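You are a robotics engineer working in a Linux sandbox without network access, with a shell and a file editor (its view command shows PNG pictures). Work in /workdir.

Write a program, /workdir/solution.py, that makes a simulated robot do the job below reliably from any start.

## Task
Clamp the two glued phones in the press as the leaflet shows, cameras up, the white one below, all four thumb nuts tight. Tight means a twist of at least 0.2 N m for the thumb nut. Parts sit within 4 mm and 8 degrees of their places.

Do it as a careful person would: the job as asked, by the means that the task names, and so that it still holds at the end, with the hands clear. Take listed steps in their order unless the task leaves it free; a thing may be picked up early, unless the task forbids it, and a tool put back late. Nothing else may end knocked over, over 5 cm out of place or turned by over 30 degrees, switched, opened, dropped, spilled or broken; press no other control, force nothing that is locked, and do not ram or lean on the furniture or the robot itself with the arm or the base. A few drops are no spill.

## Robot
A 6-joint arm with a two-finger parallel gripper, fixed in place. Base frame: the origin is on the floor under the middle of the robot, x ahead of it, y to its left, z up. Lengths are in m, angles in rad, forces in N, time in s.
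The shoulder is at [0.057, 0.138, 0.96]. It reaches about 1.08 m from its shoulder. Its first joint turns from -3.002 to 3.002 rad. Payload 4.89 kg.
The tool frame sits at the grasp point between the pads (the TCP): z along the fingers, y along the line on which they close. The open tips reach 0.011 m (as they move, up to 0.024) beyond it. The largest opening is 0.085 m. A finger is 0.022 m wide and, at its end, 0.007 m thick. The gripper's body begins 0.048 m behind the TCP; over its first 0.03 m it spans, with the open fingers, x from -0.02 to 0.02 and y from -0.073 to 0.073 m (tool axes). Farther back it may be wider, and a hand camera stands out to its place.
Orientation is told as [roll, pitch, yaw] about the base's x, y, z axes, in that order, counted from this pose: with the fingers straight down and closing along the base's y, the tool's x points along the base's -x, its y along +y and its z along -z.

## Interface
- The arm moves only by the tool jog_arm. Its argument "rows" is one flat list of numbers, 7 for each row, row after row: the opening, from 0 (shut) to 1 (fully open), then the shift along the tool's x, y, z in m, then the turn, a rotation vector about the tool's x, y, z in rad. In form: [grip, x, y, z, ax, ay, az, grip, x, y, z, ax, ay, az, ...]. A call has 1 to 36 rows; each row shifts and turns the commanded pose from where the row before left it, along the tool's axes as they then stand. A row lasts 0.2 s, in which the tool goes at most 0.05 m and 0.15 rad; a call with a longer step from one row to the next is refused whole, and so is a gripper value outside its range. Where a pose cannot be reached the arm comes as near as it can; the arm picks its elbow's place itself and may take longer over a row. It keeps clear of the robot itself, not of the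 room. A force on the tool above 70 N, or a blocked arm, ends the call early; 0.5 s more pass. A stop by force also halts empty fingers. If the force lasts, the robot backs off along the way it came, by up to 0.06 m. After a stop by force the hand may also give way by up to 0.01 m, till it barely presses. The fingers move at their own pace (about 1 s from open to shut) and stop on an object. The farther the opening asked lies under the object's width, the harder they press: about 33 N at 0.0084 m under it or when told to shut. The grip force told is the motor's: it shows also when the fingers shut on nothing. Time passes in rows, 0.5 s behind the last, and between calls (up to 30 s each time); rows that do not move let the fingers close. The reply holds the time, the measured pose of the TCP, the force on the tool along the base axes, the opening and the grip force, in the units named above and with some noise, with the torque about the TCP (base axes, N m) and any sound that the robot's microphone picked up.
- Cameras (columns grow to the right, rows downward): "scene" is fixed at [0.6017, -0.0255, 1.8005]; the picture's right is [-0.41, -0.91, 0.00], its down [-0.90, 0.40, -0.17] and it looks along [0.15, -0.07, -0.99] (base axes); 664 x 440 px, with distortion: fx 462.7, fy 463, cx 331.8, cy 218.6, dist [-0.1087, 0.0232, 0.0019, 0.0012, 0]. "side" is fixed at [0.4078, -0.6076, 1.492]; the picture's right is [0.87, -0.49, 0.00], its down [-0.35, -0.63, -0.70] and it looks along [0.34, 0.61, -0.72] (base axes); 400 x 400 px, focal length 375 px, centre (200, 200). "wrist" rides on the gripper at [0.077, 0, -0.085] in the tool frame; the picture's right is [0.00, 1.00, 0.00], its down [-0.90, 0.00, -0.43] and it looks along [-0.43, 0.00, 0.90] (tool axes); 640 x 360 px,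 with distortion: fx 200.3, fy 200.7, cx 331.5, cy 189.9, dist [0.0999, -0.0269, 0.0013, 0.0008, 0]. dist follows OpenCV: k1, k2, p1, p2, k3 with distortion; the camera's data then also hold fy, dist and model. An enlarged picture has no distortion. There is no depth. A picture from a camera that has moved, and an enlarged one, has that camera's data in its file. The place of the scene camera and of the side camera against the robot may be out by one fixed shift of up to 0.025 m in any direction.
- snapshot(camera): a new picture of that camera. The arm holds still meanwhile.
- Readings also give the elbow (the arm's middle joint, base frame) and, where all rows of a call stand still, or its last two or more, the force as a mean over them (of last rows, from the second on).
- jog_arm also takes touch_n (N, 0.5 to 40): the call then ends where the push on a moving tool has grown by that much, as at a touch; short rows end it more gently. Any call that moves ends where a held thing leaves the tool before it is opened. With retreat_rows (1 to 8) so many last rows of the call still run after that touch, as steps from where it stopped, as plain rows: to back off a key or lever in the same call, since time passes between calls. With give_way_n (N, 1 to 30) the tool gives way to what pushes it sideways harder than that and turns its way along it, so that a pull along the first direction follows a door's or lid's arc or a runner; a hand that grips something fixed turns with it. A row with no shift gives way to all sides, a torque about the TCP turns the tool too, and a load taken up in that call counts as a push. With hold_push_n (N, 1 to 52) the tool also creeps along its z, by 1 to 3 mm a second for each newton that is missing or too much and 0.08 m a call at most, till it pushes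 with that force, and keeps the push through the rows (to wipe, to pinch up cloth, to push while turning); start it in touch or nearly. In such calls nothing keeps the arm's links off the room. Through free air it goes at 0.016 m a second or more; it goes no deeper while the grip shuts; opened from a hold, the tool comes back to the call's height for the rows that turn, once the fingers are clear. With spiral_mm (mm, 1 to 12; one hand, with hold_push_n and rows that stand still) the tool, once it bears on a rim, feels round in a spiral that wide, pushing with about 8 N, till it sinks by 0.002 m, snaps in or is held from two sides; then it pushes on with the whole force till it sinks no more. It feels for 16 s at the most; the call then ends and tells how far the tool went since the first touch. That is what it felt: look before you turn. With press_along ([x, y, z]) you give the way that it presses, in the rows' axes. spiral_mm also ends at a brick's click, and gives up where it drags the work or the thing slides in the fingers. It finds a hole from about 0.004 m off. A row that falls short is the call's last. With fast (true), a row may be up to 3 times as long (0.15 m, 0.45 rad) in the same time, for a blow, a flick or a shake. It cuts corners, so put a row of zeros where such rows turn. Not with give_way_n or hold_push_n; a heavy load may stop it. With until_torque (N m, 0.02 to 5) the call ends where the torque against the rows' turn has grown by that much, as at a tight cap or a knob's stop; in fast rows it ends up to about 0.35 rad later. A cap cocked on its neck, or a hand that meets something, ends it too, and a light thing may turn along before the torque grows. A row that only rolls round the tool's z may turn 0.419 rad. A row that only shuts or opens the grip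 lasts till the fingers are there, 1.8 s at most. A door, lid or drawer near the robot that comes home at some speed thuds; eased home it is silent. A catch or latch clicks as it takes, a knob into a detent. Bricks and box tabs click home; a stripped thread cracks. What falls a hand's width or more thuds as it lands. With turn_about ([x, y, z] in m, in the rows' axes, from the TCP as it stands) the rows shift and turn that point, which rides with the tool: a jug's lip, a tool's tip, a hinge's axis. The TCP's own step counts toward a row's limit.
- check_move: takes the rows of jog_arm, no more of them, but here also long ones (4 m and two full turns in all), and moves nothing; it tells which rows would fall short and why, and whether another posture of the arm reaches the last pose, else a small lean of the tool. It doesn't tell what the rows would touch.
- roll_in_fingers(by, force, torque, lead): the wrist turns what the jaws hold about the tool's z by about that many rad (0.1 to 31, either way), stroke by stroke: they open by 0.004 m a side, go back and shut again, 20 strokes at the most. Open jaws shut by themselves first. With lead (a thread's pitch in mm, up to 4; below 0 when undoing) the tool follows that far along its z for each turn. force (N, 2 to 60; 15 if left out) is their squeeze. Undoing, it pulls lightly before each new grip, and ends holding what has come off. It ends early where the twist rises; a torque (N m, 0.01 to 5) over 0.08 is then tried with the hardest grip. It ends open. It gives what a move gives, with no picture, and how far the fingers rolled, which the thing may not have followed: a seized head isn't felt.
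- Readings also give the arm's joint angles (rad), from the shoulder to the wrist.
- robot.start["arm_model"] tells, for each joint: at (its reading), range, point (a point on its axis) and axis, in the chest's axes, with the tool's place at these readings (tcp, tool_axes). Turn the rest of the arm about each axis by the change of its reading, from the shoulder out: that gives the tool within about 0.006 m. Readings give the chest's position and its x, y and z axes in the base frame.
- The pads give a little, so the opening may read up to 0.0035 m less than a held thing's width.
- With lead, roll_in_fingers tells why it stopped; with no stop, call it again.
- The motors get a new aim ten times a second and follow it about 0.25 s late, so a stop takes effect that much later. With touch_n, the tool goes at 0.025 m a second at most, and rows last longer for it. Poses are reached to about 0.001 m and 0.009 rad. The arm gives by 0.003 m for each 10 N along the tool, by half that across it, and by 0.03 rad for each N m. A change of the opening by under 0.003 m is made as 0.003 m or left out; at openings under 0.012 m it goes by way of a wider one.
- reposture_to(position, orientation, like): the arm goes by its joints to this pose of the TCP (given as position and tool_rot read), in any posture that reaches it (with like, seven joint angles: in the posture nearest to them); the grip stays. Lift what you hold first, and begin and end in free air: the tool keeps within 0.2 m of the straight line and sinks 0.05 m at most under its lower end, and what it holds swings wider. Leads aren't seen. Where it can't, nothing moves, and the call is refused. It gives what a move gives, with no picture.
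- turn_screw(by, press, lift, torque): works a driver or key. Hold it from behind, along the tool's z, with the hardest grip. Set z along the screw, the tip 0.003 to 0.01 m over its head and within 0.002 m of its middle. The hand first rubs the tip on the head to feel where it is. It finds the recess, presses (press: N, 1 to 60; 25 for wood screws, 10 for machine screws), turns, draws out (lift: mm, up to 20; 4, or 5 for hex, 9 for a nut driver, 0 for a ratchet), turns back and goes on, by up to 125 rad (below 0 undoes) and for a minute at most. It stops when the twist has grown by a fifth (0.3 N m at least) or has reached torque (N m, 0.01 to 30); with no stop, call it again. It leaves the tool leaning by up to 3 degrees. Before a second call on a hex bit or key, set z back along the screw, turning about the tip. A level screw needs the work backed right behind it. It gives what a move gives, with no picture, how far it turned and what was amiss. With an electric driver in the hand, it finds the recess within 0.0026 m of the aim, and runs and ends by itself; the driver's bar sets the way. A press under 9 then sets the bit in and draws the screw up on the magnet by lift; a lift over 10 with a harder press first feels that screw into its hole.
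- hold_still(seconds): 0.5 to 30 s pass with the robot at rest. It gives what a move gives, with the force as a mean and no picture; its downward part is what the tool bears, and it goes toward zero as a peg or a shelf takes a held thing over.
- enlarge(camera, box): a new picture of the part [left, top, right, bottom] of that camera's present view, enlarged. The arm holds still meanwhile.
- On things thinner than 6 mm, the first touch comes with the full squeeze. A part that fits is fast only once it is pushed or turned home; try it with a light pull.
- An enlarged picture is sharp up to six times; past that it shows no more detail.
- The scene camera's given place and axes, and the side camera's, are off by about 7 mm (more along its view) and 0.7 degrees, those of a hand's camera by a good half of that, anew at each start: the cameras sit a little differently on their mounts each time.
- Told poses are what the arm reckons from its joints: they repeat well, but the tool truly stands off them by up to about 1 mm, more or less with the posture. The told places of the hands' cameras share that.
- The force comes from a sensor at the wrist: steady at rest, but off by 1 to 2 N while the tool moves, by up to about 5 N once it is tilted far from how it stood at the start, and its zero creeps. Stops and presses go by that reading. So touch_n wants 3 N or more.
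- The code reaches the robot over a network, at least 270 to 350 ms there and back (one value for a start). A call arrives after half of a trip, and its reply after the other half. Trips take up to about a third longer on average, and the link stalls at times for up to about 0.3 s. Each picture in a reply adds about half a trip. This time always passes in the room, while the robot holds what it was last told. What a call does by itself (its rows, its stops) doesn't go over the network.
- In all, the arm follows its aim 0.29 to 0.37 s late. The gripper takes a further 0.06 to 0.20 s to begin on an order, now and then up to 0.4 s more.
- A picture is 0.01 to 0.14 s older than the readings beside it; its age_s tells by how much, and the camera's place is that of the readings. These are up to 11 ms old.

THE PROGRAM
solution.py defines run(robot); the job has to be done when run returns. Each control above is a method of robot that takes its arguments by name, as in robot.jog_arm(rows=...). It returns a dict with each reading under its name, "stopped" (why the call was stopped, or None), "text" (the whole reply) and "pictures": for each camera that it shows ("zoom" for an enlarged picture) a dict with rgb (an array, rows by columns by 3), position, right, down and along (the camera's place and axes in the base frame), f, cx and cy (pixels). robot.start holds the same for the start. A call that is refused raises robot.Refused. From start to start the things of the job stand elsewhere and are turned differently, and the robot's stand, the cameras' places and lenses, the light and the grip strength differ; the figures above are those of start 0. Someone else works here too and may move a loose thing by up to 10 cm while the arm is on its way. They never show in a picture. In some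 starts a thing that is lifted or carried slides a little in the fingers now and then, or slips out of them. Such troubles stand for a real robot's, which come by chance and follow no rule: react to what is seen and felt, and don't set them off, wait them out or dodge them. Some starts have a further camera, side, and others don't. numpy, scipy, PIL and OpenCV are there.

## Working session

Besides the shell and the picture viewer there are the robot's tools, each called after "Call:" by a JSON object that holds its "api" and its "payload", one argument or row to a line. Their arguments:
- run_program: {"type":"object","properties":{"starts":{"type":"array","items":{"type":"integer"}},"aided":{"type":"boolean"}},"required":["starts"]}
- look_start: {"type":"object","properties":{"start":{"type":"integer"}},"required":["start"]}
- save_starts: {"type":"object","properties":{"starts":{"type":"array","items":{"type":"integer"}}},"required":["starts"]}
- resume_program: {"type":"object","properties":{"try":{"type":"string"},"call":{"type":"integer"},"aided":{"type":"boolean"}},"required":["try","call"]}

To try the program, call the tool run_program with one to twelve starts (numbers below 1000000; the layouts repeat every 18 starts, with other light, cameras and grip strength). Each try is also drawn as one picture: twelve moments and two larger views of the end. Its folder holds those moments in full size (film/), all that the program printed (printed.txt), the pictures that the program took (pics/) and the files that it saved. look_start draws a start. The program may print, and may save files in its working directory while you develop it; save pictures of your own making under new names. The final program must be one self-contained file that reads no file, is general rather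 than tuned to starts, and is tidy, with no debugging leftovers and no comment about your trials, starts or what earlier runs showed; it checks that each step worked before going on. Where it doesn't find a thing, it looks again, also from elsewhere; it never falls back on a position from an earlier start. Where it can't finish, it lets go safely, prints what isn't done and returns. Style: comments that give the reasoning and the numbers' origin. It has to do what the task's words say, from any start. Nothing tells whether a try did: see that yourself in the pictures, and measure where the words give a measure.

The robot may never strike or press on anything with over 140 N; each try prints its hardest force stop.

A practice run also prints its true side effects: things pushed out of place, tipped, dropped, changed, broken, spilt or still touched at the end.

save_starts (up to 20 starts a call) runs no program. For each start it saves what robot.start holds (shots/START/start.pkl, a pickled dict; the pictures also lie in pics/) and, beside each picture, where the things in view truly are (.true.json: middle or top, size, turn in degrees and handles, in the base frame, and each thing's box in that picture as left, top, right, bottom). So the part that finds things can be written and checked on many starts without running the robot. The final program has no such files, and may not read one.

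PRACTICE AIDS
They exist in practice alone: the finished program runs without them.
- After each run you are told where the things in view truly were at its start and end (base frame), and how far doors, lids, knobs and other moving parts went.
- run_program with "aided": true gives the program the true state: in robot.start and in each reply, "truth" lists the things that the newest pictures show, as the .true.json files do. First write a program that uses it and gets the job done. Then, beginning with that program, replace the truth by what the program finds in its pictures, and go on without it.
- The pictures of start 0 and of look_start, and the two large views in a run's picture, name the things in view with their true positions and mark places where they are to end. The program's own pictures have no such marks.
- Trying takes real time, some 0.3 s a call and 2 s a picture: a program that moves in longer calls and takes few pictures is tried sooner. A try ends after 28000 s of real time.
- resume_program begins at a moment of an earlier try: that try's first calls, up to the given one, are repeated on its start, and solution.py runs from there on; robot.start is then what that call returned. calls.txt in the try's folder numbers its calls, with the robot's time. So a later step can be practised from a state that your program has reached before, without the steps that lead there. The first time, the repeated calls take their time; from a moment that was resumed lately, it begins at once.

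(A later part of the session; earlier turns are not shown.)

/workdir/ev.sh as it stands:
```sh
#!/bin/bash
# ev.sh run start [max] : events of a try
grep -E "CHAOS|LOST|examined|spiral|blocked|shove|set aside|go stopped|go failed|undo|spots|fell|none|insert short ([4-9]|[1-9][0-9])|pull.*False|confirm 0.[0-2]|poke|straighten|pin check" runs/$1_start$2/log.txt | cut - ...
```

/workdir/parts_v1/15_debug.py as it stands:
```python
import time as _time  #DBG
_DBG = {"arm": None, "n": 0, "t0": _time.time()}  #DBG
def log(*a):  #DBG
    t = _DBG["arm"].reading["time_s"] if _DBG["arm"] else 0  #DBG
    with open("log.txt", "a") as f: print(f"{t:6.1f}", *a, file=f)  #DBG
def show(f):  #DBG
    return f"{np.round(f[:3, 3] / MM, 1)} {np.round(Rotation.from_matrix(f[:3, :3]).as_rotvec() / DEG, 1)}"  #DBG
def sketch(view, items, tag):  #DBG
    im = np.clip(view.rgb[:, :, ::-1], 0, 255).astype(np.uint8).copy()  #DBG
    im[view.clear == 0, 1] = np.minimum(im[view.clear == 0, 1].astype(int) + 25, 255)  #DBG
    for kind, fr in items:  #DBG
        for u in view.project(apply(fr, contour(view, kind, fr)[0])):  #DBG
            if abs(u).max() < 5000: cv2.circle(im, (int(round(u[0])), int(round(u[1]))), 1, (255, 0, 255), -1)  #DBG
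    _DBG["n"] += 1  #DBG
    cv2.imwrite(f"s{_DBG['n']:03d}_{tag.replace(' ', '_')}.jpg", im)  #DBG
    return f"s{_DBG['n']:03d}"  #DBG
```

Call:
{"api": "run_program", "payload": {
  "starts": [58,73,64,56,78,79,80,81,82,83,84,85]
}}

```text
start 58: the program ran to its end; ended at 1401 s after 703 calls; force stops 0; side effects: none; picture: runs/028_start58/film.png
truly, at the start (base frame, m): silicone pad middle [0.494, -0.423, 0.734], turned 116.0 degrees; glued phone middle [0.231, -0.626, 0.735], turned -131.0 degrees; silicone pad middle [0.61, -0.331, 0.734], turned -108.0 degrees; glued phone middle [0.311, -0.693, 0.735], turned -141.0 degrees; silicone pad middle [0.686, -0.485, 0.734], turned -140.0 degrees; press plate middle [0.35, -0.808, 0.746], turned -123.0 degrees; stop pin middle [0.735, -0.53, 0.761], turned -135.0 degrees; stop pin middle [0.707, -0.559, 0.761], turned -135.0 degrees; buffer sleeve middle [0.395, -0.6, 0.737], turned 58.0 degrees; buffer sleeve middle [0.339, -0.457, 0.737], turned -126.0 degrees; buffer sleeve middle [0.398, -0.886, 0.737], turned -2.0 degrees; buffer sleeve middle [0.134, -0.684, 0.737], turned -60.0 degrees; thumb nut middle [0.596, -0.465, 0.737], turned 150.0 degrees; thumb nut middle [0.377, -0.538, 0.737], turned -100.0 degrees; thumb nut middle [0.519, -0.756, 0.737], turned 104.0 degrees; thumb nut middle [0.406, -0.487, 0.737], turned -23.0 degrees
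truly, at the end (base frame, m): silicone pad middle [0.503, -0.614, 0.751], turned 45.0 degrees; glued phone middle [0.503, -0.615, 0.76], turned -135.0 degrees; silicone pad middle [0.504, -0.614, 0.769], turned -135.0 degrees; glued phone middle [0.502, -0.615, 0.778], turned -135.0 degrees; silicone pad middle [0.504, -0.614, 0.787], turned -135.0 degrees; press plate middle [0.504, -0.614, 0.807], turned -135.0 degrees; stop pin middle [0.453, -0.664, 0.763], turned -147.0 degrees; stop pin middle [0.552, -0.564, 0.763], turned -146.0 degrees; buffer sleeve middle [0.56, -0.604, 0.805], turned 73.0 degrees; buffer sleeve middle [0.493, -0.672, 0.805], turned -113.0 degrees; buffer sleeve middle [0.446, -0.624, 0.806], turned 21.0 degrees; buffer sleeve middle [0.514, -0.556, 0.806], turned -47.0 degrees; thumb nut middle [0.56, -0.604, 0.82], turned 65.0 degrees; thumb nut middle [0.513, -0.557, 0.82], turned -174.0 degrees; thumb nut middle [0.445, -0.624, 0.82], turned -145.0 degrees; thumb nut middle [0.493, -0.672, 0.82], turned 36.0 degrees
The phones are clamped and all four nuts are tight.
real 2282 sim 1400

start 73: the program ran to its end; ended at 1303 s after 670 calls; force stops 0; side effects: none; picture: runs/028_start73/film.png
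truly, at the start (base frame, m): silicone pad middle [0.611, 0.192, 0.734], turned 180.0 degrees; glued phone middle [0.624, -0.224, 0.735], turned -94.0 degrees; silicone pad middle [0.727, 0.151, 0.734], turned -93.0 degrees; glued phone middle [0.72, -0.251, 0.735], turned 97.0 degrees; silicone pad middle [0.737, 0.325, 0.734], turned -172.0 degrees; press plate middle [0.851, -0.264, 0.746], turned -69.0 degrees; stop pin middle [0.895, 0.195, 0.761], turned -90.0 degrees; stop pin middle [0.895, 0.155, 0.761], turned -90.0 degrees; buffer sleeve middle [0.822, 0.132, 0.737], turned 92.0 degrees; buffer sleeve middle [0.582, -0.072, 0.737], turned -141.0 degrees; buffer sleeve middle [0.864, 0.099, 0.737], turned 16.0 degrees; buffer sleeve middle [0.644, 0.122, 0.737], turned 96.0 degrees; thumb nut middle [0.652, -0.009, 0.737], turned 46.0 degrees; thumb nut middle [0.581, 0.27, 0.737], turned 10.0 degrees; thumb nut middle [0.583, 0.066, 0.737], turned -137.0 degrees; thumb nut middle [0.686, -0.115, 0.737], turned -90.0 degrees
truly, at the end (base frame, m): silicone pad middle [0.791, -0.029, 0.752], turned 90.0 degrees; glued phone middle [0.79, -0.029, 0.76], turned -90.0 degrees; silicone pad middle [0.791, -0.03, 0.769], turned -90.0 degrees; glued phone middle [0.791, -0.029, 0.778], turned -90.0 degrees; silicone pad middle [0.791, -0.028, 0.787], turned 90.0 degrees; press plate middle [0.791, -0.029, 0.807], turned -90.0 degrees; stop pin middle [0.791, -0.099, 0.763], turned -90.0 degrees; stop pin middle [0.791, 0.041, 0.763], turned -90.0 degrees; buffer sleeve middle [0.823, 0.019, 0.805], turned 75.0 degrees; buffer sleeve middle [0.825, -0.077, 0.806], turned -131.0 degrees; buffer sleeve middle [0.757, -0.077, 0.806], turned -1.0 degrees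; buffer sleeve middle [0.757, 0.019, 0.806], turned 79.0 degrees; thumb nut middle [0.824, 0.019, 0.82], turned -16.0 degrees; thumb nut middle [0.757, 0.019, 0.82], turned 62.0 degrees; thumb nut middle [0.824, -0.077, 0.82], turned -136.0 degrees; thumb nut middle [0.757, -0.077, 0.82], turned 91.0 degrees
The phones are clamped and all four nuts are tight.
real 2260 sim 1303

start 64: the program ran to its end; ended at 1250 s after 595 calls; force stops 0; side effects: none; picture: runs/028_start64/film.png
truly, at the start (base frame, m): silicone pad middle [0.635, 0.233, 0.734], turned -101.0 degrees; glued phone middle [0.62, -0.289, 0.735], turned 71.0 degrees; silicone pad middle [0.726, 0.164, 0.734], turned -89.0 degrees; glued phone middle [0.714, -0.321, 0.735], turned -91.0 degrees; silicone pad middle [0.813, 0.144, 0.734], turned -88.0 degrees; press plate middle [0.829, -0.307, 0.746], turned 97.0 degrees; stop pin middle [0.895, 0.145, 0.761], turned -90.0 degrees; stop pin middle [0.895, 0.105, 0.761], turned -90.0 degrees; buffer sleeve middle [0.878, -0.112, 0.737], turned 47.0 degrees; buffer sleeve middle [0.604, -0.189, 0.737], turned -84.0 degrees; buffer sleeve middle [0.627, -0.083, 0.737], turned -54.0 degrees; buffer sleeve middle [0.622, -0.026, 0.737], turned -85.0 degrees; thumb nut middle [0.676, -0.03, 0.737], turned -8.0 degrees; thumb nut middle [0.639, 0.128, 0.737], turned -137.0 degrees; thumb nut middle [0.584, 0.114, 0.737], turned -156.0 degrees; thumb nut middle [0.655, -0.137, 0.737], turned 136.0 degrees
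truly, at the end (base frame, m): silicone pad middle [0.791, -0.08, 0.751], turned -90.0 degrees; glued phone middle [0.791, -0.08, 0.76], turned -90.0 degrees; silicone pad middle [0.791, -0.079, 0.769], turned -91.0 degrees; glued phone middle [0.79, -0.079, 0.778], turned -91.0 degrees; silicone pad middle [0.791, -0.08, 0.787], turned -91.0 degrees; press plate middle [0.791, -0.08, 0.806], turned 89.0 degrees; stop pin middle [0.79, -0.15, 0.763], turned -91.0 degrees; stop pin middle [0.791, -0.01, 0.763], turned -100.0 degrees; buffer sleeve middle [0.756, -0.127, 0.806], turned 29.0 degrees; buffer sleeve middle [0.823, -0.032, 0.805], turned -73.0 degrees; buffer sleeve middle [0.757, -0.031, 0.805], turned -52.0 degrees; buffer sleeve middle [0.824, -0.128, 0.805], turned -85.0 degrees; thumb nut middle [0.757, -0.128, 0.82], turned 23.0 degrees; thumb nut middle [0.757, -0.032, 0.82], turned 123.0 degrees; thumb nut middle [0.824, -0.128, 0.82], turned -154.0 degrees; thumb nut middle [0.824, -0.032, 0.82], turned 169.0 degrees
The phones are clamped and all four nuts are tight.
real 2345 sim 1250

start 56: the program ran to its end; ended at 1226 s after 642 calls; force stops 0; side effects: none; picture: runs/028_start56/film.png
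truly, at the start (base frame, m): silicone pad middle [0.585, 0.188, 0.734], turned -96.0 degrees; glued phone middle [0.586, -0.179, 0.735], turned -91.0 degrees; silicone pad middle [0.677, 0.196, 0.734], turned -86.0 degrees; glued phone middle [0.674, -0.182, 0.735], turned -101.0 degrees; silicone pad middle [0.734, 0.395, 0.734], turned 0.0 degrees; press plate middle [0.797, -0.226, 0.746], turned -112.0 degrees; stop pin middle [0.845, 0.245, 0.761], turned -90.0 degrees; stop pin middle [0.845, 0.205, 0.761], turned -90.0 degrees; buffer sleeve middle [0.765, 0.225, 0.737], turned -153.0 degrees; buffer sleeve middle [0.748, 0.172, 0.737], turned 53.0 degrees; buffer sleeve middle [0.525, 0.059, 0.737], turned -28.0 degrees; buffer sleeve middle [0.643, 0.06, 0.737], turned -16.0 degrees; thumb nut middle [0.618, -0.014, 0.737], turned 86.0 degrees; thumb nut middle [0.55, -0.05, 0.737], turned -31.0 degrees; thumb nut middle [0.517, -0.116, 0.737], turned 130.0 degrees; thumb nut middle [0.845, -0.076, 0.737], turned -109.0 degrees
truly, at the end (base frame, m): silicone pad middle [0.738, 0.022, 0.752], turned -90.0 degrees; glued phone middle [0.739, 0.022, 0.76], turned -91.0 degrees; silicone pad middle [0.739, 0.023, 0.769], turned -90.0 degrees; glued phone middle [0.739, 0.021, 0.778], turned -90.0 degrees; silicone pad middle [0.74, 0.02, 0.787], turned -90.0 degrees; press plate middle [0.74, 0.021, 0.807], turned -90.0 degrees; stop pin middle [0.739, -0.05, 0.763], turned -100.0 degrees; stop pin middle [0.739, 0.092, 0.763], turned -101.0 degrees; buffer sleeve middle [0.705, -0.027, 0.806], turned 171.0 degrees; buffer sleeve middle [0.773, 0.069, 0.805], turned 42.0 degrees; buffer sleeve middle [0.773, -0.027, 0.805], turned -31.0 degrees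; buffer sleeve middle [0.706, 0.069, 0.806], turned -23.0 degrees; thumb nut middle [0.773, 0.068, 0.82], turned 14.0 degrees; thumb nut middle [0.706, 0.069, 0.82], turned 154.0 degrees; thumb nut middle [0.772, -0.028, 0.82], turned 172.0 degrees; thumb nut middle [0.705, -0.027, 0.82], turned -3.0 degrees
The phones are clamped and all four nuts are tight.
real 2099 sim 1226

start 78: the program ran to its end; ended at 1170 s after 592 calls; force stops 0; side effects: none; picture: runs/028_start78/film.png
truly, at the start (base frame, m): silicone pad middle [0.556, 0.214, 0.734], turned -57.0 degrees; glued phone middle [0.563, -0.27, 0.735], turned -56.0 degrees; silicone pad middle [0.718, 0.282, 0.734], turned 4.0 degrees; glued phone middle [0.68, -0.205, 0.735], turned -95.0 degrees; silicone pad middle [0.973, 0.25, 0.734], turned 99.0 degrees; press plate middle [0.804, -0.232, 0.746], turned -116.0 degrees; stop pin middle [0.845, 0.195, 0.761], turned -90.0 degrees; stop pin middle [0.845, 0.155, 0.761], turned -90.0 degrees; buffer sleeve middle [0.689, 0.145, 0.737], turned 19.0 degrees; buffer sleeve middle [0.764, 0.09, 0.737], turned 145.0 degrees; buffer sleeve middle [0.567, -0.076, 0.737], turned -54.0 degrees; buffer sleeve middle [0.652, -0.339, 0.737], turned 96.0 degrees; thumb nut middle [0.57, 0.014, 0.737], turned 131.0 degrees; thumb nut middle [0.644, 0.096, 0.737], turned -134.0 degrees; thumb nut middle [0.664, 0.199, 0.737], turned -98.0 degrees; thumb nut middle [0.614, -0.094, 0.737], turned 164.0 degrees
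truly, at the end (base frame, m): silicone pad middle [0.74, -0.029, 0.752], turned -90.0 degrees; glued phone middle [0.74, -0.029, 0.76], turned -91.0 degrees; silicone pad middle [0.74, -0.029, 0.769], turned -91.0 degrees; glued phone middle [0.74, -0.029, 0.778], turned -91.0 degrees; silicone pad middle [0.74, -0.028, 0.787], turned 90.0 degrees; press plate middle [0.741, -0.029, 0.807], turned -91.0 degrees; stop pin middle [0.739, -0.099, 0.763], turned -100.0 degrees; stop pin middle [0.74, 0.041, 0.763], turned -90.0 degrees; buffer sleeve middle [0.706, 0.019, 0.806], turned 6.0 degrees; buffer sleeve middle [0.706, -0.077, 0.806], turned 134.0 degrees; buffer sleeve middle [0.773, -0.077, 0.805], turned -45.0 degrees; buffer sleeve middle [0.774, 0.018, 0.805], turned 124.0 degrees; thumb nut middle [0.773, -0.078, 0.82], turned -111.0 degrees; thumb nut middle [0.773, 0.018, 0.82], turned 165.0 degrees; thumb nut middle [0.706, -0.077, 0.82], turned 7.0 degrees; thumb nut middle [0.706, 0.019, 0.82], turned -26.0 degrees
The phones are clamped and all four nuts are tight.
real 2108 sim 1170

start 79: the program ran to its end; ended at 1215 s after 595 calls; force stops 0; side effects: none; picture: runs/028_start79/film.png
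truly, at the start (base frame, m): silicone pad middle [0.649, 0.269, 0.734], turned -91.0 degrees; glued phone middle [0.61, -0.251, 0.735], turned -2.0 degrees; silicone pad middle [0.728, 0.267, 0.734], turned -87.0 degrees; glued phone middle [0.73, -0.164, 0.735], turned -93.0 degrees; silicone pad middle [0.811, 0.265, 0.734], turned -84.0 degrees; press plate middle [0.85, -0.239, 0.746], turned -1.0 degrees; stop pin middle [0.895, 0.245, 0.761], turned -90.0 degrees; stop pin middle [0.895, 0.205, 0.761], turned -90.0 degrees; buffer sleeve middle [0.894, -0.016, 0.737], turned -78.0 degrees; buffer sleeve middle [0.655, -0.083, 0.737], turned 18.0 degrees; buffer sleeve middle [0.894, 0.152, 0.737], turned -69.0 degrees; buffer sleeve middle [0.559, -0.166, 0.737], turned -90.0 degrees; thumb nut middle [0.665, 0.02, 0.737], turned 23.0 degrees; thumb nut middle [0.799, 0.15, 0.737], turned -44.0 degrees; thumb nut middle [0.591, -0.074, 0.737], turned -164.0 degrees; thumb nut middle [0.825, -0.12, 0.737], turned -145.0 degrees
truly, at the end (base frame, m): silicone pad middle [0.792, 0.021, 0.751], turned -91.0 degrees; glued phone middle [0.791, 0.022, 0.76], turned -91.0 degrees; silicone pad middle [0.791, 0.022, 0.769], turned -91.0 degrees; glued phone middle [0.791, 0.02, 0.778], turned -91.0 degrees; silicone pad middle [0.791, 0.021, 0.787], turned -91.0 degrees; press plate middle [0.791, 0.022, 0.806], turned 89.0 degrees; stop pin middle [0.79, -0.05, 0.763], turned -90.0 degrees; stop pin middle [0.792, 0.091, 0.763], turned -90.0 degrees; buffer sleeve middle [0.825, 0.069, 0.805], turned -71.0 degrees; buffer sleeve middle [0.758, 0.07, 0.805], turned 34.0 degrees; buffer sleeve middle [0.757, -0.026, 0.806], turned -87.0 degrees; buffer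 sleeve middle [0.824, -0.027, 0.805], turned -71.0 degrees; thumb nut middle [0.758, 0.069, 0.82], turned -147.0 degrees; thumb nut middle [0.825, 0.069, 0.82], turned 9.0 degrees; thumb nut middle [0.824, -0.027, 0.82], turned -163.0 degrees; thumb nut middle [0.757, -0.027, 0.82], turned 65.0 degrees
The phones are clamped and all four nuts are tight.
real 1997 sim 1215

start 80: the program ran to its end; ended at 1124 s after 576 calls; force stops 0; side effects: none; picture: runs/028_start80/film.png
truly, at the start (base frame, m): silicone pad middle [0.663, 0.302, 0.734], turned -50.0 degrees; glued phone middle [0.515, -0.232, 0.735], turned -107.0 degrees; silicone pad middle [0.867, 0.297, 0.734], turned 72.0 degrees; glued phone middle [0.622, -0.235, 0.735], turned -91.0 degrees; silicone pad middle [0.565, 0.061, 0.734], turned 81.0 degrees; press plate middle [0.743, -0.224, 0.746], turned -120.0 degrees; stop pin middle [0.795, 0.195, 0.761], turned -90.0 degrees; stop pin middle [0.795, 0.155, 0.761], turned -90.0 degrees; buffer sleeve middle [0.655, 0.117, 0.737], turned -95.0 degrees; buffer sleeve middle [0.594, -0.126, 0.737], turned -100.0 degrees; buffer sleeve middle [0.762, 0.086, 0.737], turned 96.0 degrees; buffer sleeve middle [0.704, -0.343, 0.737], turned 134.0 degrees; thumb nut middle [0.674, 0.169, 0.737], turned -145.0 degrees; thumb nut middle [0.489, 0.135, 0.737], turned 14.0 degrees; thumb nut middle [0.492, -0.077, 0.737], turned 26.0 degrees; thumb nut middle [0.58, -0.071, 0.737], turned -76.0 degrees
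truly, at the end (base frame, m): silicone pad middle [0.69, -0.029, 0.769], turned -90.0 degrees; glued phone middle [0.69, -0.029, 0.76], turned -91.0 degrees; silicone pad middle [0.69, -0.03, 0.787], turned 89.0 degrees; glued phone middle [0.69, -0.029, 0.778], turned -91.0 degrees; silicone pad middle [0.689, -0.03, 0.751], turned 90.0 degrees; press plate middle [0.69, -0.03, 0.806], turned -91.0 degrees; stop pin middle [0.69, -0.1, 0.763], turned -90.0 degrees; stop pin middle [0.69, 0.04, 0.763], turned -90.0 degrees; buffer sleeve middle [0.656, 0.019, 0.806], turned -107.0 degrees; buffer sleeve middle [0.723, -0.077, 0.805], turned -94.0 degrees; buffer sleeve middle [0.656, -0.077, 0.806], turned 149.0 degrees; thumb nut middle [0.656, -0.078, 0.82], turned 6.0 degrees; thumb nut middle [0.656, 0.018, 0.82], turned 122.0 degrees; thumb nut middle [0.723, -0.078, 0.82], turned -176.0 degrees; thumb nut middle [0.723, 0.018, 0.82], turned -65.0 degrees; well disc middle [0.555, -0.435, 0.744], turned -90.0 degrees
The phones are clamped and all four nuts are tight.
real 1952 sim 1124

start 81: the program ran to its end; ended at 1226 s after 607 calls; force stops 0; side effects: none; picture: runs/028_start81/film.png
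truly, at the start (base frame, m): silicone pad middle [0.626, 0.199, 0.734], turned -172.0 degrees; glued phone middle [0.592, -0.373, 0.735], turned -87.0 degrees; silicone pad middle [0.67, 0.075, 0.734], turned -88.0 degrees; glued phone middle [0.688, -0.321, 0.735], turned -87.0 degrees; silicone pad middle [0.767, 0.062, 0.734], turned -98.0 degrees; press plate middle [0.803, -0.332, 0.746], turned -2.0 degrees; stop pin middle [0.845, 0.095, 0.761], turned -90.0 degrees; stop pin middle [0.845, 0.055, 0.761], turned -90.0 degrees; buffer sleeve middle [0.545, 0.018, 0.737], turned 30.0 degrees; buffer sleeve middle [0.555, -0.05, 0.737], turned 89.0 degrees; buffer sleeve middle [0.596, 0.013, 0.737], turned -163.0 degrees; buffer sleeve middle [0.608, 0.124, 0.737], turned -112.0 degrees; thumb nut middle [0.596, -0.173, 0.737], turned -25.0 degrees; thumb nut middle [0.592, -0.255, 0.737], turned 22.0 degrees; thumb nut middle [0.616, -0.077, 0.737], turned 52.0 degrees; thumb nut middle [0.523, -0.101, 0.737], turned 122.0 degrees
truly, at the end (base frame, m): silicone pad middle [0.742, -0.129, 0.752], turned 89.0 degrees; glued phone middle [0.742, -0.128, 0.76], turned -91.0 degrees; silicone pad middle [0.742, -0.129, 0.769], turned -91.0 degrees; glued phone middle [0.742, -0.129, 0.778], turned -91.0 degrees; silicone pad middle [0.742, -0.129, 0.787], turned -91.0 degrees; press plate middle [0.742, -0.129, 0.807], turned -91.0 degrees; stop pin middle [0.74, -0.199, 0.763], turned -90.0 degrees; stop pin middle [0.742, -0.059, 0.763], turned -91.0 degrees; buffer sleeve middle [0.774, -0.178, 0.806], turned 17.0 degrees; buffer sleeve middle [0.708, -0.08, 0.806], turned 86.0 degrees; buffer sleeve middle [0.775, -0.082, 0.806], turned -165.0 degrees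; buffer sleeve middle [0.706, -0.176, 0.806], turned -137.0 degrees; thumb nut middle [0.775, -0.082, 0.82], turned -83.0 degrees; thumb nut middle [0.707, -0.177, 0.82], turned 159.0 degrees; thumb nut middle [0.708, -0.081, 0.82], turned 142.0 degrees; thumb nut middle [0.774, -0.178, 0.82], turned -136.0 degrees
The phones are clamped and all four nuts are tight.
real 2274 sim 1226

start 82: the program ran to its end; ended at 1113 s after 577 calls; force stops 0; side effects: none; picture: runs/028_start82/film.png
truly, at the start (base frame, m): silicone pad middle [0.635, 0.233, 0.734], turned -101.0 degrees; glued phone middle [0.62, -0.289, 0.735], turned 71.0 degrees; silicone pad middle [0.726, 0.164, 0.734], turned -89.0 degrees; glued phone middle [0.714, -0.321, 0.735], turned -91.0 degrees; silicone pad middle [0.813, 0.144, 0.734], turned -88.0 degrees; press plate middle [0.829, -0.307, 0.746], turned 97.0 degrees; stop pin middle [0.895, 0.145, 0.761], turned -90.0 degrees; stop pin middle [0.895, 0.105, 0.761], turned -90.0 degrees; buffer sleeve middle [0.878, -0.112, 0.737], turned 47.0 degrees; buffer sleeve middle [0.604, -0.189, 0.737], turned -84.0 degrees; buffer sleeve middle [0.627, -0.083, 0.737], turned -54.0 degrees; buffer sleeve middle [0.622, -0.026, 0.737], turned -85.0 degrees; thumb nut middle [0.676, -0.03, 0.737], turned -8.0 degrees; thumb nut middle [0.639, 0.128, 0.737], turned -137.0 degrees; thumb nut middle [0.584, 0.114, 0.737], turned -156.0 degrees; thumb nut middle [0.655, -0.137, 0.737], turned 136.0 degrees
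truly, at the end (base frame, m): silicone pad middle [0.789, -0.08, 0.751], turned -90.0 degrees; glued phone middle [0.79, -0.081, 0.76], turned -90.0 degrees; silicone pad middle [0.789, -0.079, 0.769], turned -90.0 degrees; glued phone middle [0.79, -0.08, 0.778], turned -91.0 degrees; silicone pad middle [0.79, -0.081, 0.787], turned -91.0 degrees; press plate middle [0.791, -0.08, 0.807], turned 90.0 degrees; stop pin middle [0.79, -0.151, 0.763], turned -90.0 degrees; stop pin middle [0.79, -0.01, 0.763], turned -90.0 degrees; buffer sleeve middle [0.755, -0.127, 0.806], turned 64.0 degrees; buffer sleeve middle [0.823, -0.032, 0.805], turned -82.0 degrees; buffer sleeve middle [0.756, -0.031, 0.806], turned -37.0 degrees; buffer sleeve middle [0.823, -0.127, 0.805], turned -91.0 degrees; thumb nut middle [0.756, -0.128, 0.82], turned 113.0 degrees; thumb nut middle [0.756, -0.032, 0.82], turned -1.0 degrees; thumb nut middle [0.823, -0.128, 0.82], turned 64.0 degrees; thumb nut middle [0.823, -0.032, 0.82], turned 149.0 degrees
The phones are clamped and all four nuts are tight.
real 1818 sim 1112

start 83: the program ran to its end; ended at 1227 s after 598 calls; force stops 0; side effects: none; picture: runs/028_start83/film.png
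truly, at the start (base frame, m): silicone pad middle [0.512, 0.187, 0.734], turned 100.0 degrees; glued phone middle [0.54, -0.24, 0.735], turned 81.0 degrees; silicone pad middle [0.626, 0.192, 0.734], turned -97.0 degrees; glued phone middle [0.635, -0.232, 0.735], turned -89.0 degrees; silicone pad middle [0.858, 0.31, 0.734], turned -25.0 degrees; press plate middle [0.745, -0.236, 0.746], turned -82.0 degrees; stop pin middle [0.795, 0.195, 0.761], turned -90.0 degrees; stop pin middle [0.795, 0.155, 0.761], turned -90.0 degrees; buffer sleeve middle [0.779, -0.095, 0.737], turned -113.0 degrees; buffer sleeve middle [0.811, -0.024, 0.737], turned -14.0 degrees; buffer sleeve middle [0.772, 0.0, 0.737], turned 102.0 degrees; buffer sleeve middle [0.529, 0.017, 0.737], turned 150.0 degrees; thumb nut middle [0.574, -0.01, 0.737], turned -170.0 degrees; thumb nut middle [0.707, 0.156, 0.737], turned -175.0 degrees; thumb nut middle [0.474, -0.038, 0.737], turned -1.0 degrees; thumb nut middle [0.572, -0.104, 0.737], turned 74.0 degrees
truly, at the end (base frame, m): silicone pad middle [0.691, -0.03, 0.751], turned 90.0 degrees; glued phone middle [0.691, -0.029, 0.76], turned -90.0 degrees; silicone pad middle [0.691, -0.03, 0.769], turned -90.0 degrees; glued phone middle [0.691, -0.031, 0.778], turned -90.0 degrees; silicone pad middle [0.691, -0.029, 0.787], turned -90.0 degrees; press plate middle [0.691, -0.029, 0.806], turned -90.0 degrees; stop pin middle [0.691, -0.1, 0.763], turned -90.0 degrees; stop pin middle [0.691, 0.04, 0.763], turned -90.0 degrees; buffer sleeve middle [0.723, 0.018, 0.805], turned -97.0 degrees; buffer sleeve middle [0.657, -0.077, 0.805], turned -27.0 degrees; buffer sleeve middle [0.656, 0.019, 0.805], turned 101.0 degrees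; buffer sleeve middle [0.724, -0.077, 0.805], turned 136.0 degrees; thumb nut middle [0.657, 0.018, 0.82], turned -54.0 degrees; thumb nut middle [0.657, -0.078, 0.82], turned -70.0 degrees; thumb nut middle [0.724, -0.078, 0.82], turned 97.0 degrees; thumb nut middle [0.724, 0.018, 0.82], turned 64.0 degrees
The phones are clamped and all four nuts are tight.
real 2186 sim 1227

start 84: the program ran to its end; ended at 1566 s after 795 calls; force stops 0; side effects: none; picture: runs/028_start84/film.png
truly, at the start (base frame, m): silicone pad middle [0.611, 0.253, 0.734], turned 115.0 degrees; glued phone middle [0.581, -0.206, 0.735], turned -84.0 degrees; silicone pad middle [0.979, 0.219, 0.734], turned -21.0 degrees; glued phone middle [0.667, -0.304, 0.735], turned -93.0 degrees; silicone pad middle [0.736, 0.201, 0.734], turned 79.0 degrees; press plate middle [0.787, -0.305, 0.746], turned -104.0 degrees; stop pin middle [0.845, 0.145, 0.761], turned -90.0 degrees; stop pin middle [0.845, 0.105, 0.761], turned -90.0 degrees; buffer sleeve middle [0.591, -0.084, 0.737], turned -85.0 degrees; buffer sleeve middle [0.645, -0.104, 0.737], turned -56.0 degrees; buffer sleeve middle [0.592, 0.041, 0.737], turned -25.0 degrees; buffer sleeve middle [0.837, -0.14, 0.737], turned 165.0 degrees; thumb nut middle [0.651, 0.131, 0.737], turned 3.0 degrees; thumb nut middle [0.785, 0.094, 0.737], turned 74.0 degrees; thumb nut middle [0.69, 0.063, 0.737], turned 29.0 degrees; thumb nut middle [0.522, -0.343, 0.737], turned 44.0 degrees
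truly, at the end (base frame, m): silicone pad middle [0.74, -0.081, 0.751], turned 88.0 degrees; glued phone middle [0.741, -0.082, 0.76], turned -92.0 degrees; silicone pad middle [0.74, -0.079, 0.787], turned -92.0 degrees; glued phone middle [0.74, -0.08, 0.778], turned -92.0 degrees; silicone pad middle [0.741, -0.082, 0.769], turned 88.0 degrees; press plate middle [0.741, -0.08, 0.807], turned -92.0 degrees; stop pin middle [0.737, -0.151, 0.763], turned -91.0 degrees; stop pin middle [0.742, -0.01, 0.763], turned -102.0 degrees; buffer sleeve middle [0.708, -0.031, 0.806], turned -78.0 degrees; buffer sleeve middle [0.775, -0.034, 0.806], turned -52.0 degrees; buffer sleeve middle [0.772, -0.129, 0.806], turned -39.0 degrees; buffer sleeve middle [0.705, -0.127, 0.806], turned 150.0 degrees; thumb nut middle [0.708, -0.032, 0.82], turned -4.0 degrees; thumb nut middle [0.705, -0.128, 0.82], turned -85.0 degrees; thumb nut middle [0.775, -0.034, 0.82], turned 105.0 degrees; thumb nut middle [0.772, -0.13, 0.82], turned -87.0 degrees
The phones are clamped and all four nuts are tight.
real 3018 sim 1566

start 85: the program ran to its end; ended at 1257 s after 609 calls; force stops 0; side effects: none; picture: runs/028_start85/film.png
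truly, at the start (base frame, m): silicone pad middle [0.58, 0.175, 0.734], turned -92.0 degrees; glued phone middle [0.576, -0.148, 0.735], turned -102.0 degrees; silicone pad middle [0.677, 0.171, 0.734], turned -91.0 degrees; glued phone middle [0.685, -0.243, 0.735], turned -85.0 degrees; silicone pad middle [0.764, 0.175, 0.734], turned -88.0 degrees; press plate middle [0.808, -0.263, 0.746], turned -84.0 degrees; stop pin middle [0.845, 0.195, 0.761], turned -90.0 degrees; stop pin middle [0.845, 0.155, 0.761], turned -90.0 degrees; buffer sleeve middle [0.904, 0.274, 0.737], turned -126.0 degrees; buffer sleeve middle [0.734, 0.291, 0.737], turned -9.0 degrees; buffer sleeve middle [0.643, -0.045, 0.737], turned -63.0 degrees; buffer sleeve middle [0.853, 0.105, 0.737], turned -19.0 degrees; thumb nut middle [0.514, 0.155, 0.737], turned 162.0 degrees; thumb nut middle [0.572, -0.016, 0.737], turned -11.0 degrees; thumb nut middle [0.642, 0.007, 0.737], turned 87.0 degrees; thumb nut middle [0.833, 0.05, 0.737], turned -165.0 degrees
truly, at the end (base frame, m): silicone pad middle [0.738, -0.029, 0.751], turned -90.0 degrees; glued phone middle [0.739, -0.028, 0.76], turned -90.0 degrees; silicone pad middle [0.739, -0.028, 0.769], turned -90.0 degrees; glued phone middle [0.739, -0.03, 0.778], turned -90.0 degrees; silicone pad middle [0.74, -0.028, 0.787], turned -90.0 degrees; press plate middle [0.74, -0.028, 0.806], turned -90.0 degrees; stop pin middle [0.739, -0.1, 0.763], turned -90.0 degrees; stop pin middle [0.739, 0.041, 0.763], turned -101.0 degrees; buffer sleeve middle [0.706, -0.077, 0.806], turned -145.0 degrees; buffer sleeve middle [0.706, 0.019, 0.806], turned -71.0 degrees; buffer sleeve middle [0.773, -0.077, 0.805], turned -67.0 degrees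; buffer sleeve middle [0.772, 0.019, 0.805], turned -29.0 degrees; thumb nut middle [0.773, -0.077, 0.82], turned -178.0 degrees; thumb nut middle [0.706, 0.019, 0.82], turned 144.0 degrees; thumb nut middle [0.773, 0.019, 0.82], turned 48.0 degrees; thumb nut middle [0.706, -0.077, 0.82], turned -62.0 degrees
The phones are clamped and all four nuts are tight.
real 2075 sim 1257
```

```bash
cd /workdir && for s in 58 73 64 56 78 79 80 81 82 83 84 85; do echo "== $s"; ./ev.sh 028 $s 30 130 | grep -v -E "spiral|insert short|pin check" ; done
```

```text
== 58
 382.6 examined buffer sleeve [ 309. -211.] score 0.92 at [ 265.7 -121.9    7. ] lean 0 s040 
 408.9 examined buffer sleeve [ 266. -122.] score 0.93 at [ 265.6 -122.1    7. ] lean 0 s041 
 848.4 pull sunk -4.2 False [-0.6, -0.2, -0.9]
 868.8 set aside short -1.1 lean 0 at [-201.  -69.    0.] True
 906.7 pull sunk -4.5 False [-1.2, 0.1, -1.1]
 928.8 pull sunk -4.8 False [-0.8, 0.2, -1.4]
 956.5 pull sunk -4.3 False [-0.7, 0.3, -1.3]
== 73
 157.1 examined white phone [ 194. -166.] score 0.62 at [ 255.9 -157.     5. ] lean 0 s016 
== 64
== 56
 266.4 examined silicone pad [-374.   -7.] score 0.84 at [-283.2    0.6    4. ] lean 0 s025 
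 291.8 examined silicone pad [-283.    1.] score 0.99 at [-283.1    0.6    5. ] lean 0 s026 
== 78
 222.8   best of 190: none
 226.9   best of 190: none
 226.9   best of 114: none
 226.9   best of 114: none
 226.9   best of 114: none
 226.9 shove 0.07 [-0.98623185 -0.16536847  0.        ]
 239.1 shoved None [3.4, 0.8, 2.5]
== 79
 290.6 examined press plate [260.  60.] score 0.90 at [259.3  60.2   4.6] lean 0 s028 
== 80
== 81
== 82
== 83
 194.4 go stopped: stopped in row 5: the held thing left the tool; the commanded pose is  0.046
 194.4 LOST silicone pad 0.046 [-221.1  -65.   113.3] [ -11.9 -179.5   -0.3] stopped in row 5: the held thing left the tool; the c
 221.5 examined silicone pad [-221.  -65.] score 0.95 at [-221.8  -63.1    4. ] lean 0 s019 
== 84
== 85
 325.7 go stopped: stopped in row 8: the held thing left the tool; the commanded pose is  0.0084
 325.7 LOST buffer sleeve 0.0084 [-63.2 -32.2 151.7] [-177.2   29.5    0.3] stopped in row 8: the held thing left the tool; the co
 349.2 examined buffer sleeve [-63. -32.] score 0.96 at [-143.6  -25.7    7. ] lean 0 s034 
 376.6 examined buffer sleeve [-144.  -26.] score 0.97 at [-143.5  -25.7    7. ] lean 0 s035 
```

View /workdir/runs/028_start80/film.png

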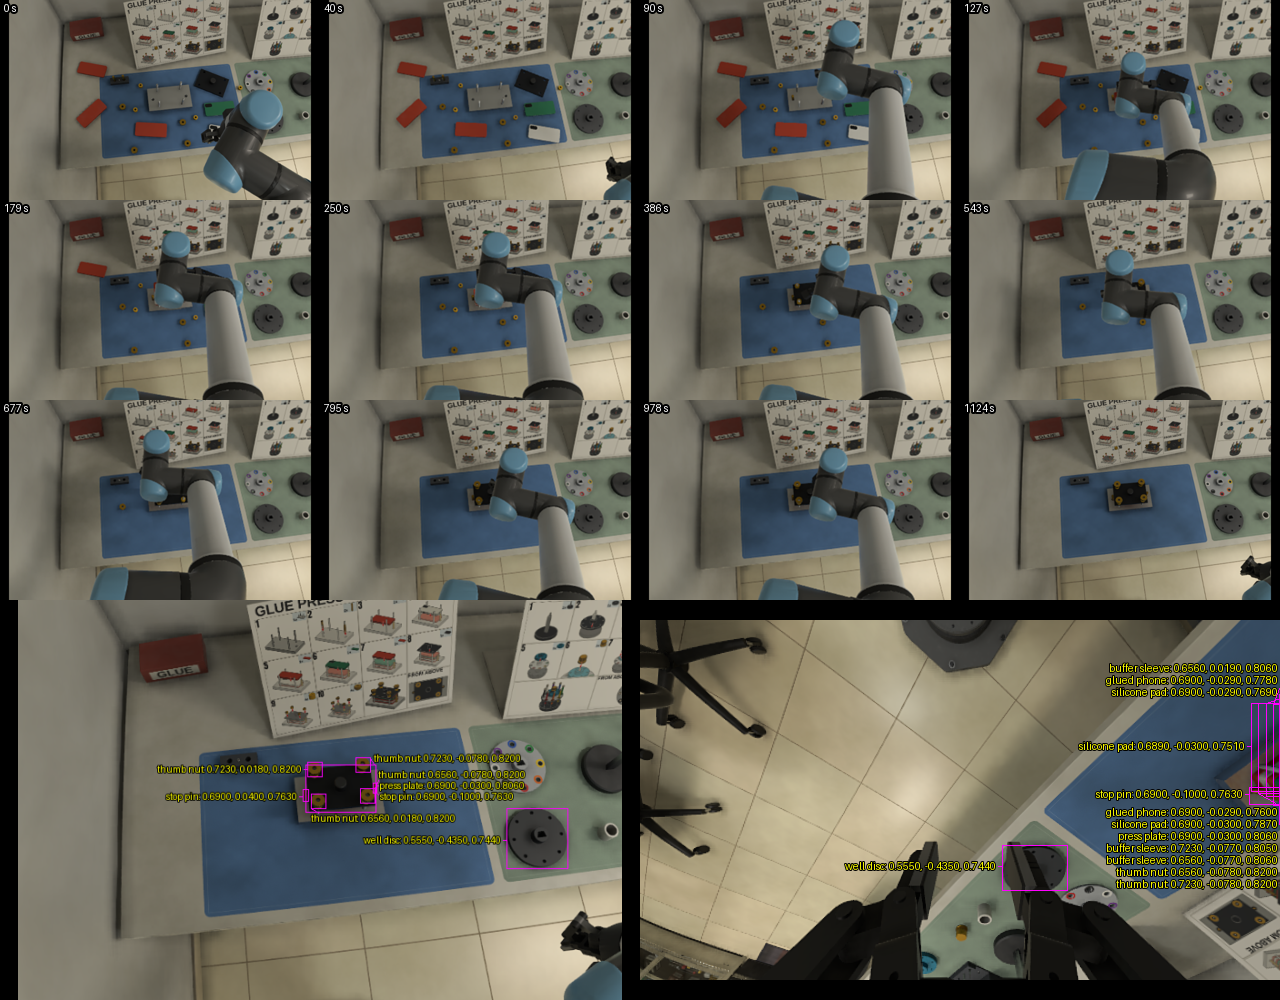

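```bash
cd /workdir && grep -E "press \[|=== mount|tight|stroke [0-9]+ .*stopped|CRACK" runs/028_start84/log.txt | cut -c1-330 | tail -48
```

```text
 166.9 === mount silicone pad real 161
 196.7 === mount green phone real 183
 226.7 === mount silicone pad real 208
 259.9 === mount press plate real 237
 294.0 === mount buffer sleeve real 274
 328.2 === mount buffer sleeve real 318
 361.1 === mount buffer sleeve real 353
 389.1 === mount buffer sleeve real 378
 413.6 === mount thumb nut real 412
 525.1 stroke 5 short -0.9 [-0.2 -0.2] [-0.2, 0.1, 0.6] 0.0252 stopped in row 3: the torque grew by the amount as
 528.0 === mount thumb nut real 619
 630.3 stroke 5 short -0.1 [ 1.4 -2.8] [0.9, 0.2, 0.4] 0.0249 stopped in row 4: the torque grew by the amount as
 633.3 === mount thumb nut real 859
 737.4 stroke 5 short -0.1 [-4.  -1.8] [-0.8, 1.1, 0.8] 0.0249 stopped in row 6: the torque grew by the amount as
 740.6 === mount thumb nut real 1072
 879.4 stroke 7 short -4.5 [-1.  -0.9] [-0.4, -0.6, 1.7] 0.0249 stopped in row 10: the torque grew by the amount a
 894.5 tighten: idle 0.0 grip 35.8 [0.0261]
 939.3 tight 2/12 2/12 6/9 4/9 6/9 10/9 10/9 13/9 16/9 16/9 16/9 19/12 20/12 24/12 27/12 32/12 31/12 31/12 42/12 36/12 46/15 36/24 25/27 15/27 2/24 -13/15 34/12 34/21 [0.7723, -0.1294, 0.8382] [-5.3, -2.3, 0.7]
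 954.6 tighten: idle 0.01 grip 35.3 [0.0267]
1018.4 tight -8/21 7/12 13/9 13/9 12/9 12/9 17/9 21/9 21/9 21/9 20/9 19/12 27/12 30/12 26/12 32/12 36/12 35/15 26/24 22/27 9/27 -6/24 -7/12 26/12 40/12 38/12 27/24 25/27 10/27 2/24 -15/15 40/12 46/15 26/24 17/27 3/27 -3/24 -14/12 41/12 29/24 [0.7079, -0.0335, 0.8381] [3.6, -4.0, 0.9]
1037.0 tighten: idle 0.0 grip 36.1 [0.0264]
1082.2 tight -1/12 -1/12 1/12 2/12 1/12 3/9 3/9 2/9 1/9 4/9 5/9 6/9 9/9 8/9 12/9 13/9 18/9 20/9 27/12 31/12 35/12 43/21 34/27 19/27 8/27 -7/21 20/9 44/21 [0.774, -0.0332, 0.8383] [-2.8, -3.3, 0.7]
1097.3 tighten: idle -0.02 grip 35.5 [0.0252]
1153.0 tight 4/12 4/12 4/12 5/12 4/12 4/9 4/9 5/9 4/9 4/9 4/9 6/9 8/9 13/9 12/9 19/9 18/9 24/12 34/12 41/12 32/21 31/27 17/27 7/27 -4/21 19/9 42/12 44/15 34/24 21/27 0/27 1/24 -6/12 45/12 33/24 [0.7059, -0.128, 0.8381] [-5.2, 0.0, 0.4]
1169.5 tighten: idle 0.0 grip 36.3 [0.0267]
1187.3 tight 1/24 -8/15 17/9 51/15 37/24 22/27 9/27 -5/21 2/12 48/15 30/24 [0.7739, -0.1279, 0.8381] [-3.0, -1.7, 0.7]
1199.3 tighten: idle 0.0 grip 35.9 [0.0267]
1238.5 tight -2/24 -9/12 6/9 6/9 20/9 21/9 29/12 37/12 47/12 35/21 25/24 19/27 2/27 -11/21 8/9 34/15 28/24 18/27 4/27 -12/21 -11/12 38/15 29/24 [0.7082, -0.0327, 0.8383] [-1.0, -1.1, -2.4]
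1253.0 tighten: idle 0.01 grip 36.6 [0.0267]
1270.0 tight 6/27 -13/21 21/9 42/21 21/27 19/27 8/27 -9/21 19/9 46/21 [0.7751, -0.0321, 0.838] [0.6, 0.7, -2.0]
1282.7 tighten: idle -0.01 grip 35.7 [0.0267]
1318.5 tight 12/27 3/24 -14/15 23/9 28/9 40/12 37/12 34/21 25/27 12/27 2/24 -7/15 23/9 41/15 33/24 19/27 -1/27 -6/24 -7/12 43/12 38/21 [0.7074, -0.1287, 0.8383] [0.1, -4.1, -1.7]
1332.5 tighten: idle 0.01 grip 35.9 [0.0267]
1350.1 tight 6/27 -2/21 -1/12 49/15 38/24 22/27 7/27 -5/21 -1/12 49/15 32/24 [0.7728, -0.1281, 0.8379] [-3.8, 1.1, 0.6]
1362.2 tighten: idle -0.01 grip 36.2 [0.0267]
1383.8 tight 13/27 -4/24 -15/12 39/12 38/12 23/21 20/27 16/27 3/24 -10/15 25/9 38/15 21/24 [0.7078, -0.0315, 0.8382] [0.4, 0.2, -0.7]
1396.7 tighten: idle 0.0 grip 36.0 [0.0267]
1415.5 tight 3/27 -4/21 17/9 35/15 34/24 18/27 8/27 -17/21 18/9 46/15 35/24 [0.775, -0.0331, 0.8384] [-1.1, -0.3, -1.1]
1428.0 tighten: idle -0.01 grip 35.5 [0.0264]
1444.2 tight -12/15 33/12 43/15 24/24 25/27 16/27 1/24 -7/12 43/12 22/24 [0.7049, -0.1276, 0.8377] [-5.8, 0.6, 0.8]
1455.8 tighten: idle -0.01 grip 35.7 [0.0267]
1473.5 tight 11/27 3/21 5/12 56/15 39/24 24/27 10/27 -1/21 1/12 53/15 34/24 [0.7731, -0.1275, 0.8382] [-6.5, 1.6, 0.8]
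1486.0 tighten: idle 0.0 grip 35.4 [0.0255]
1498.1 tight 31/24 16/27 8/27 -7/21 -2/12 46/12 34/24 [0.7076, -0.0316, 0.8383] [0.3, -0.5, -3.6]
1509.7 tighten: idle 0.0 grip 36.3 [0.0267]
1526.6 tight 6/27 -7/21 16/9 42/21 28/24 10/27 7/27 -5/21 14/9 44/21 [0.775, -0.0323, 0.8383] [0.4, 0.0, -4.6]
1538.5 tighten: idle -0.01 grip 36.0 [0.0267]
1556.3 tight 2/24 -11/15 44/12 44/21 30/24 24/27 9/27 -5/21 18/9 44/15 35/24 [0.7056, -0.1269, 0.838] [-5.1, 0.6, 0.6]
```

```bash
cd /workdir && for s in 58 73 64 56 78 79 80 81 82 83 84 85; do echo "$s: idle $(grep -c 'tighten: idle' runs/028_start$s/log.txt) tight $(grep -c ' tight [0-9-]' runs/028_start$s/log.txt) over $(grep -c 'stroke over' runs/028_start$s/log.txt) stopped $(grep -c 'tighten stopped' runs/028_start$s/log.txt) $(grep -m1 -o 'grip [0-9.]*' runs/028_start$s/log.txt | head -1) $(grep -m1 ' press \[' runs/028_start$s/log.txt | cut -c1-70)"; done; grep -n "def final_truth" -A14 parts/15_debug.py
```

```text
58: idle 8 tight 8 over 0 stopped 0 grip 36.4   34.4 press [ 501.9 -614.   728.8] [  -0.    -0.  -135.1] mount [-1.2
73: idle 8 tight 8 over 0 stopped 0 grip 33.3   35.8 press [791.2 -29.8 730.4] [  0.    0.  -89.9] mount [-1.  -1.3 
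64: idle 8 tight 8 over 0 stopped 0 grip 23.5   38.6 press [791.  -79.9 729.8] [ -0.   -0.  -90.1] mount [ 1.4 -0.  
56: idle 8 tight 8 over 0 stopped 0 grip 41.0   34.8 press [739.3  19.8 729.5] [ -0.  -0. -90.] mount [-3.6 -0.2 -2.
78: idle 8 tight 8 over 0 stopped 0 grip 36.5   34.4 press [739.6 -29.6 730.1] [  0.    0.  -89.9] mount [ 1.5  3.5 
79: idle 8 tight 8 over 0 stopped 0 grip 43.8   35.9 press [790.7  20.6 729.5] [ -0.   -0.  -90.1] mount [-3.1 -0.8 
80: idle 8 tight 8 over 0 stopped 0 grip 28.5   34.3 press [689.7 -29.9 729.7] [ -0.   -0.  -90.2] mount [-0.8 -4.7 
81: idle 8 tight 8 over 0 stopped 0 grip 42.7   37.8 press [ 740.6 -128.5  730. ] [ -0.  -0. -90.] mount [ 3.9 -2.5 
82: idle 8 tight 8 over 0 stopped 0 grip 25.2   35.0 press [789.7 -80.1 729.7] [ -0.  -0. -90.] mount [1.6 1.1 3.4] 
83: idle 8 tight 8 over 0 stopped 0 grip 35.1   35.1 press [690.8 -29.4 729.6] [  0.    0.  -89.9] mount [ -2.4  -1.
84: idle 16 tight 16 over 0 stopped 0 grip 35.8   36.5 press [740.8 -80.1 729.8] [ -0.   -0.  -90.1] mount [-3.7  2.2 
85: idle 8 tight 8 over 0 stopped 0 grip 33.6   36.3 press [739.2 -29.3 729.7] [  0.    0.  -89.9] mount [-3.4  0.2 
38:def final_truth(job):  #DBG
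39-    if job.press is None or job.held is not None or not job.robot.start.get("truth"): return  #DBG
40-    truth = job.robot.snapshot(camera="wrist").get("truth") or []  #DBG
41-    job.park(job.press[:3, 3])  #DBG
42-    truth += job.robot.snapshot(camera="scene").get("truth") or []  #DBG
43-    rows = {(t["name"][-5:], *np.round(apply(inverse(job.press), t["centre"]) / MM).astype(int).tolist(), t.get("tilt")) for t in truth}  #DBG
44-    log("FINAL", " ".join(str(r).replace(" ", "").replace("'", "") for r in sorted(rows, key=lambda r: r[3]) if abs(r[1]) < 90 and abs(r[2]) < 50))  #DBG
```

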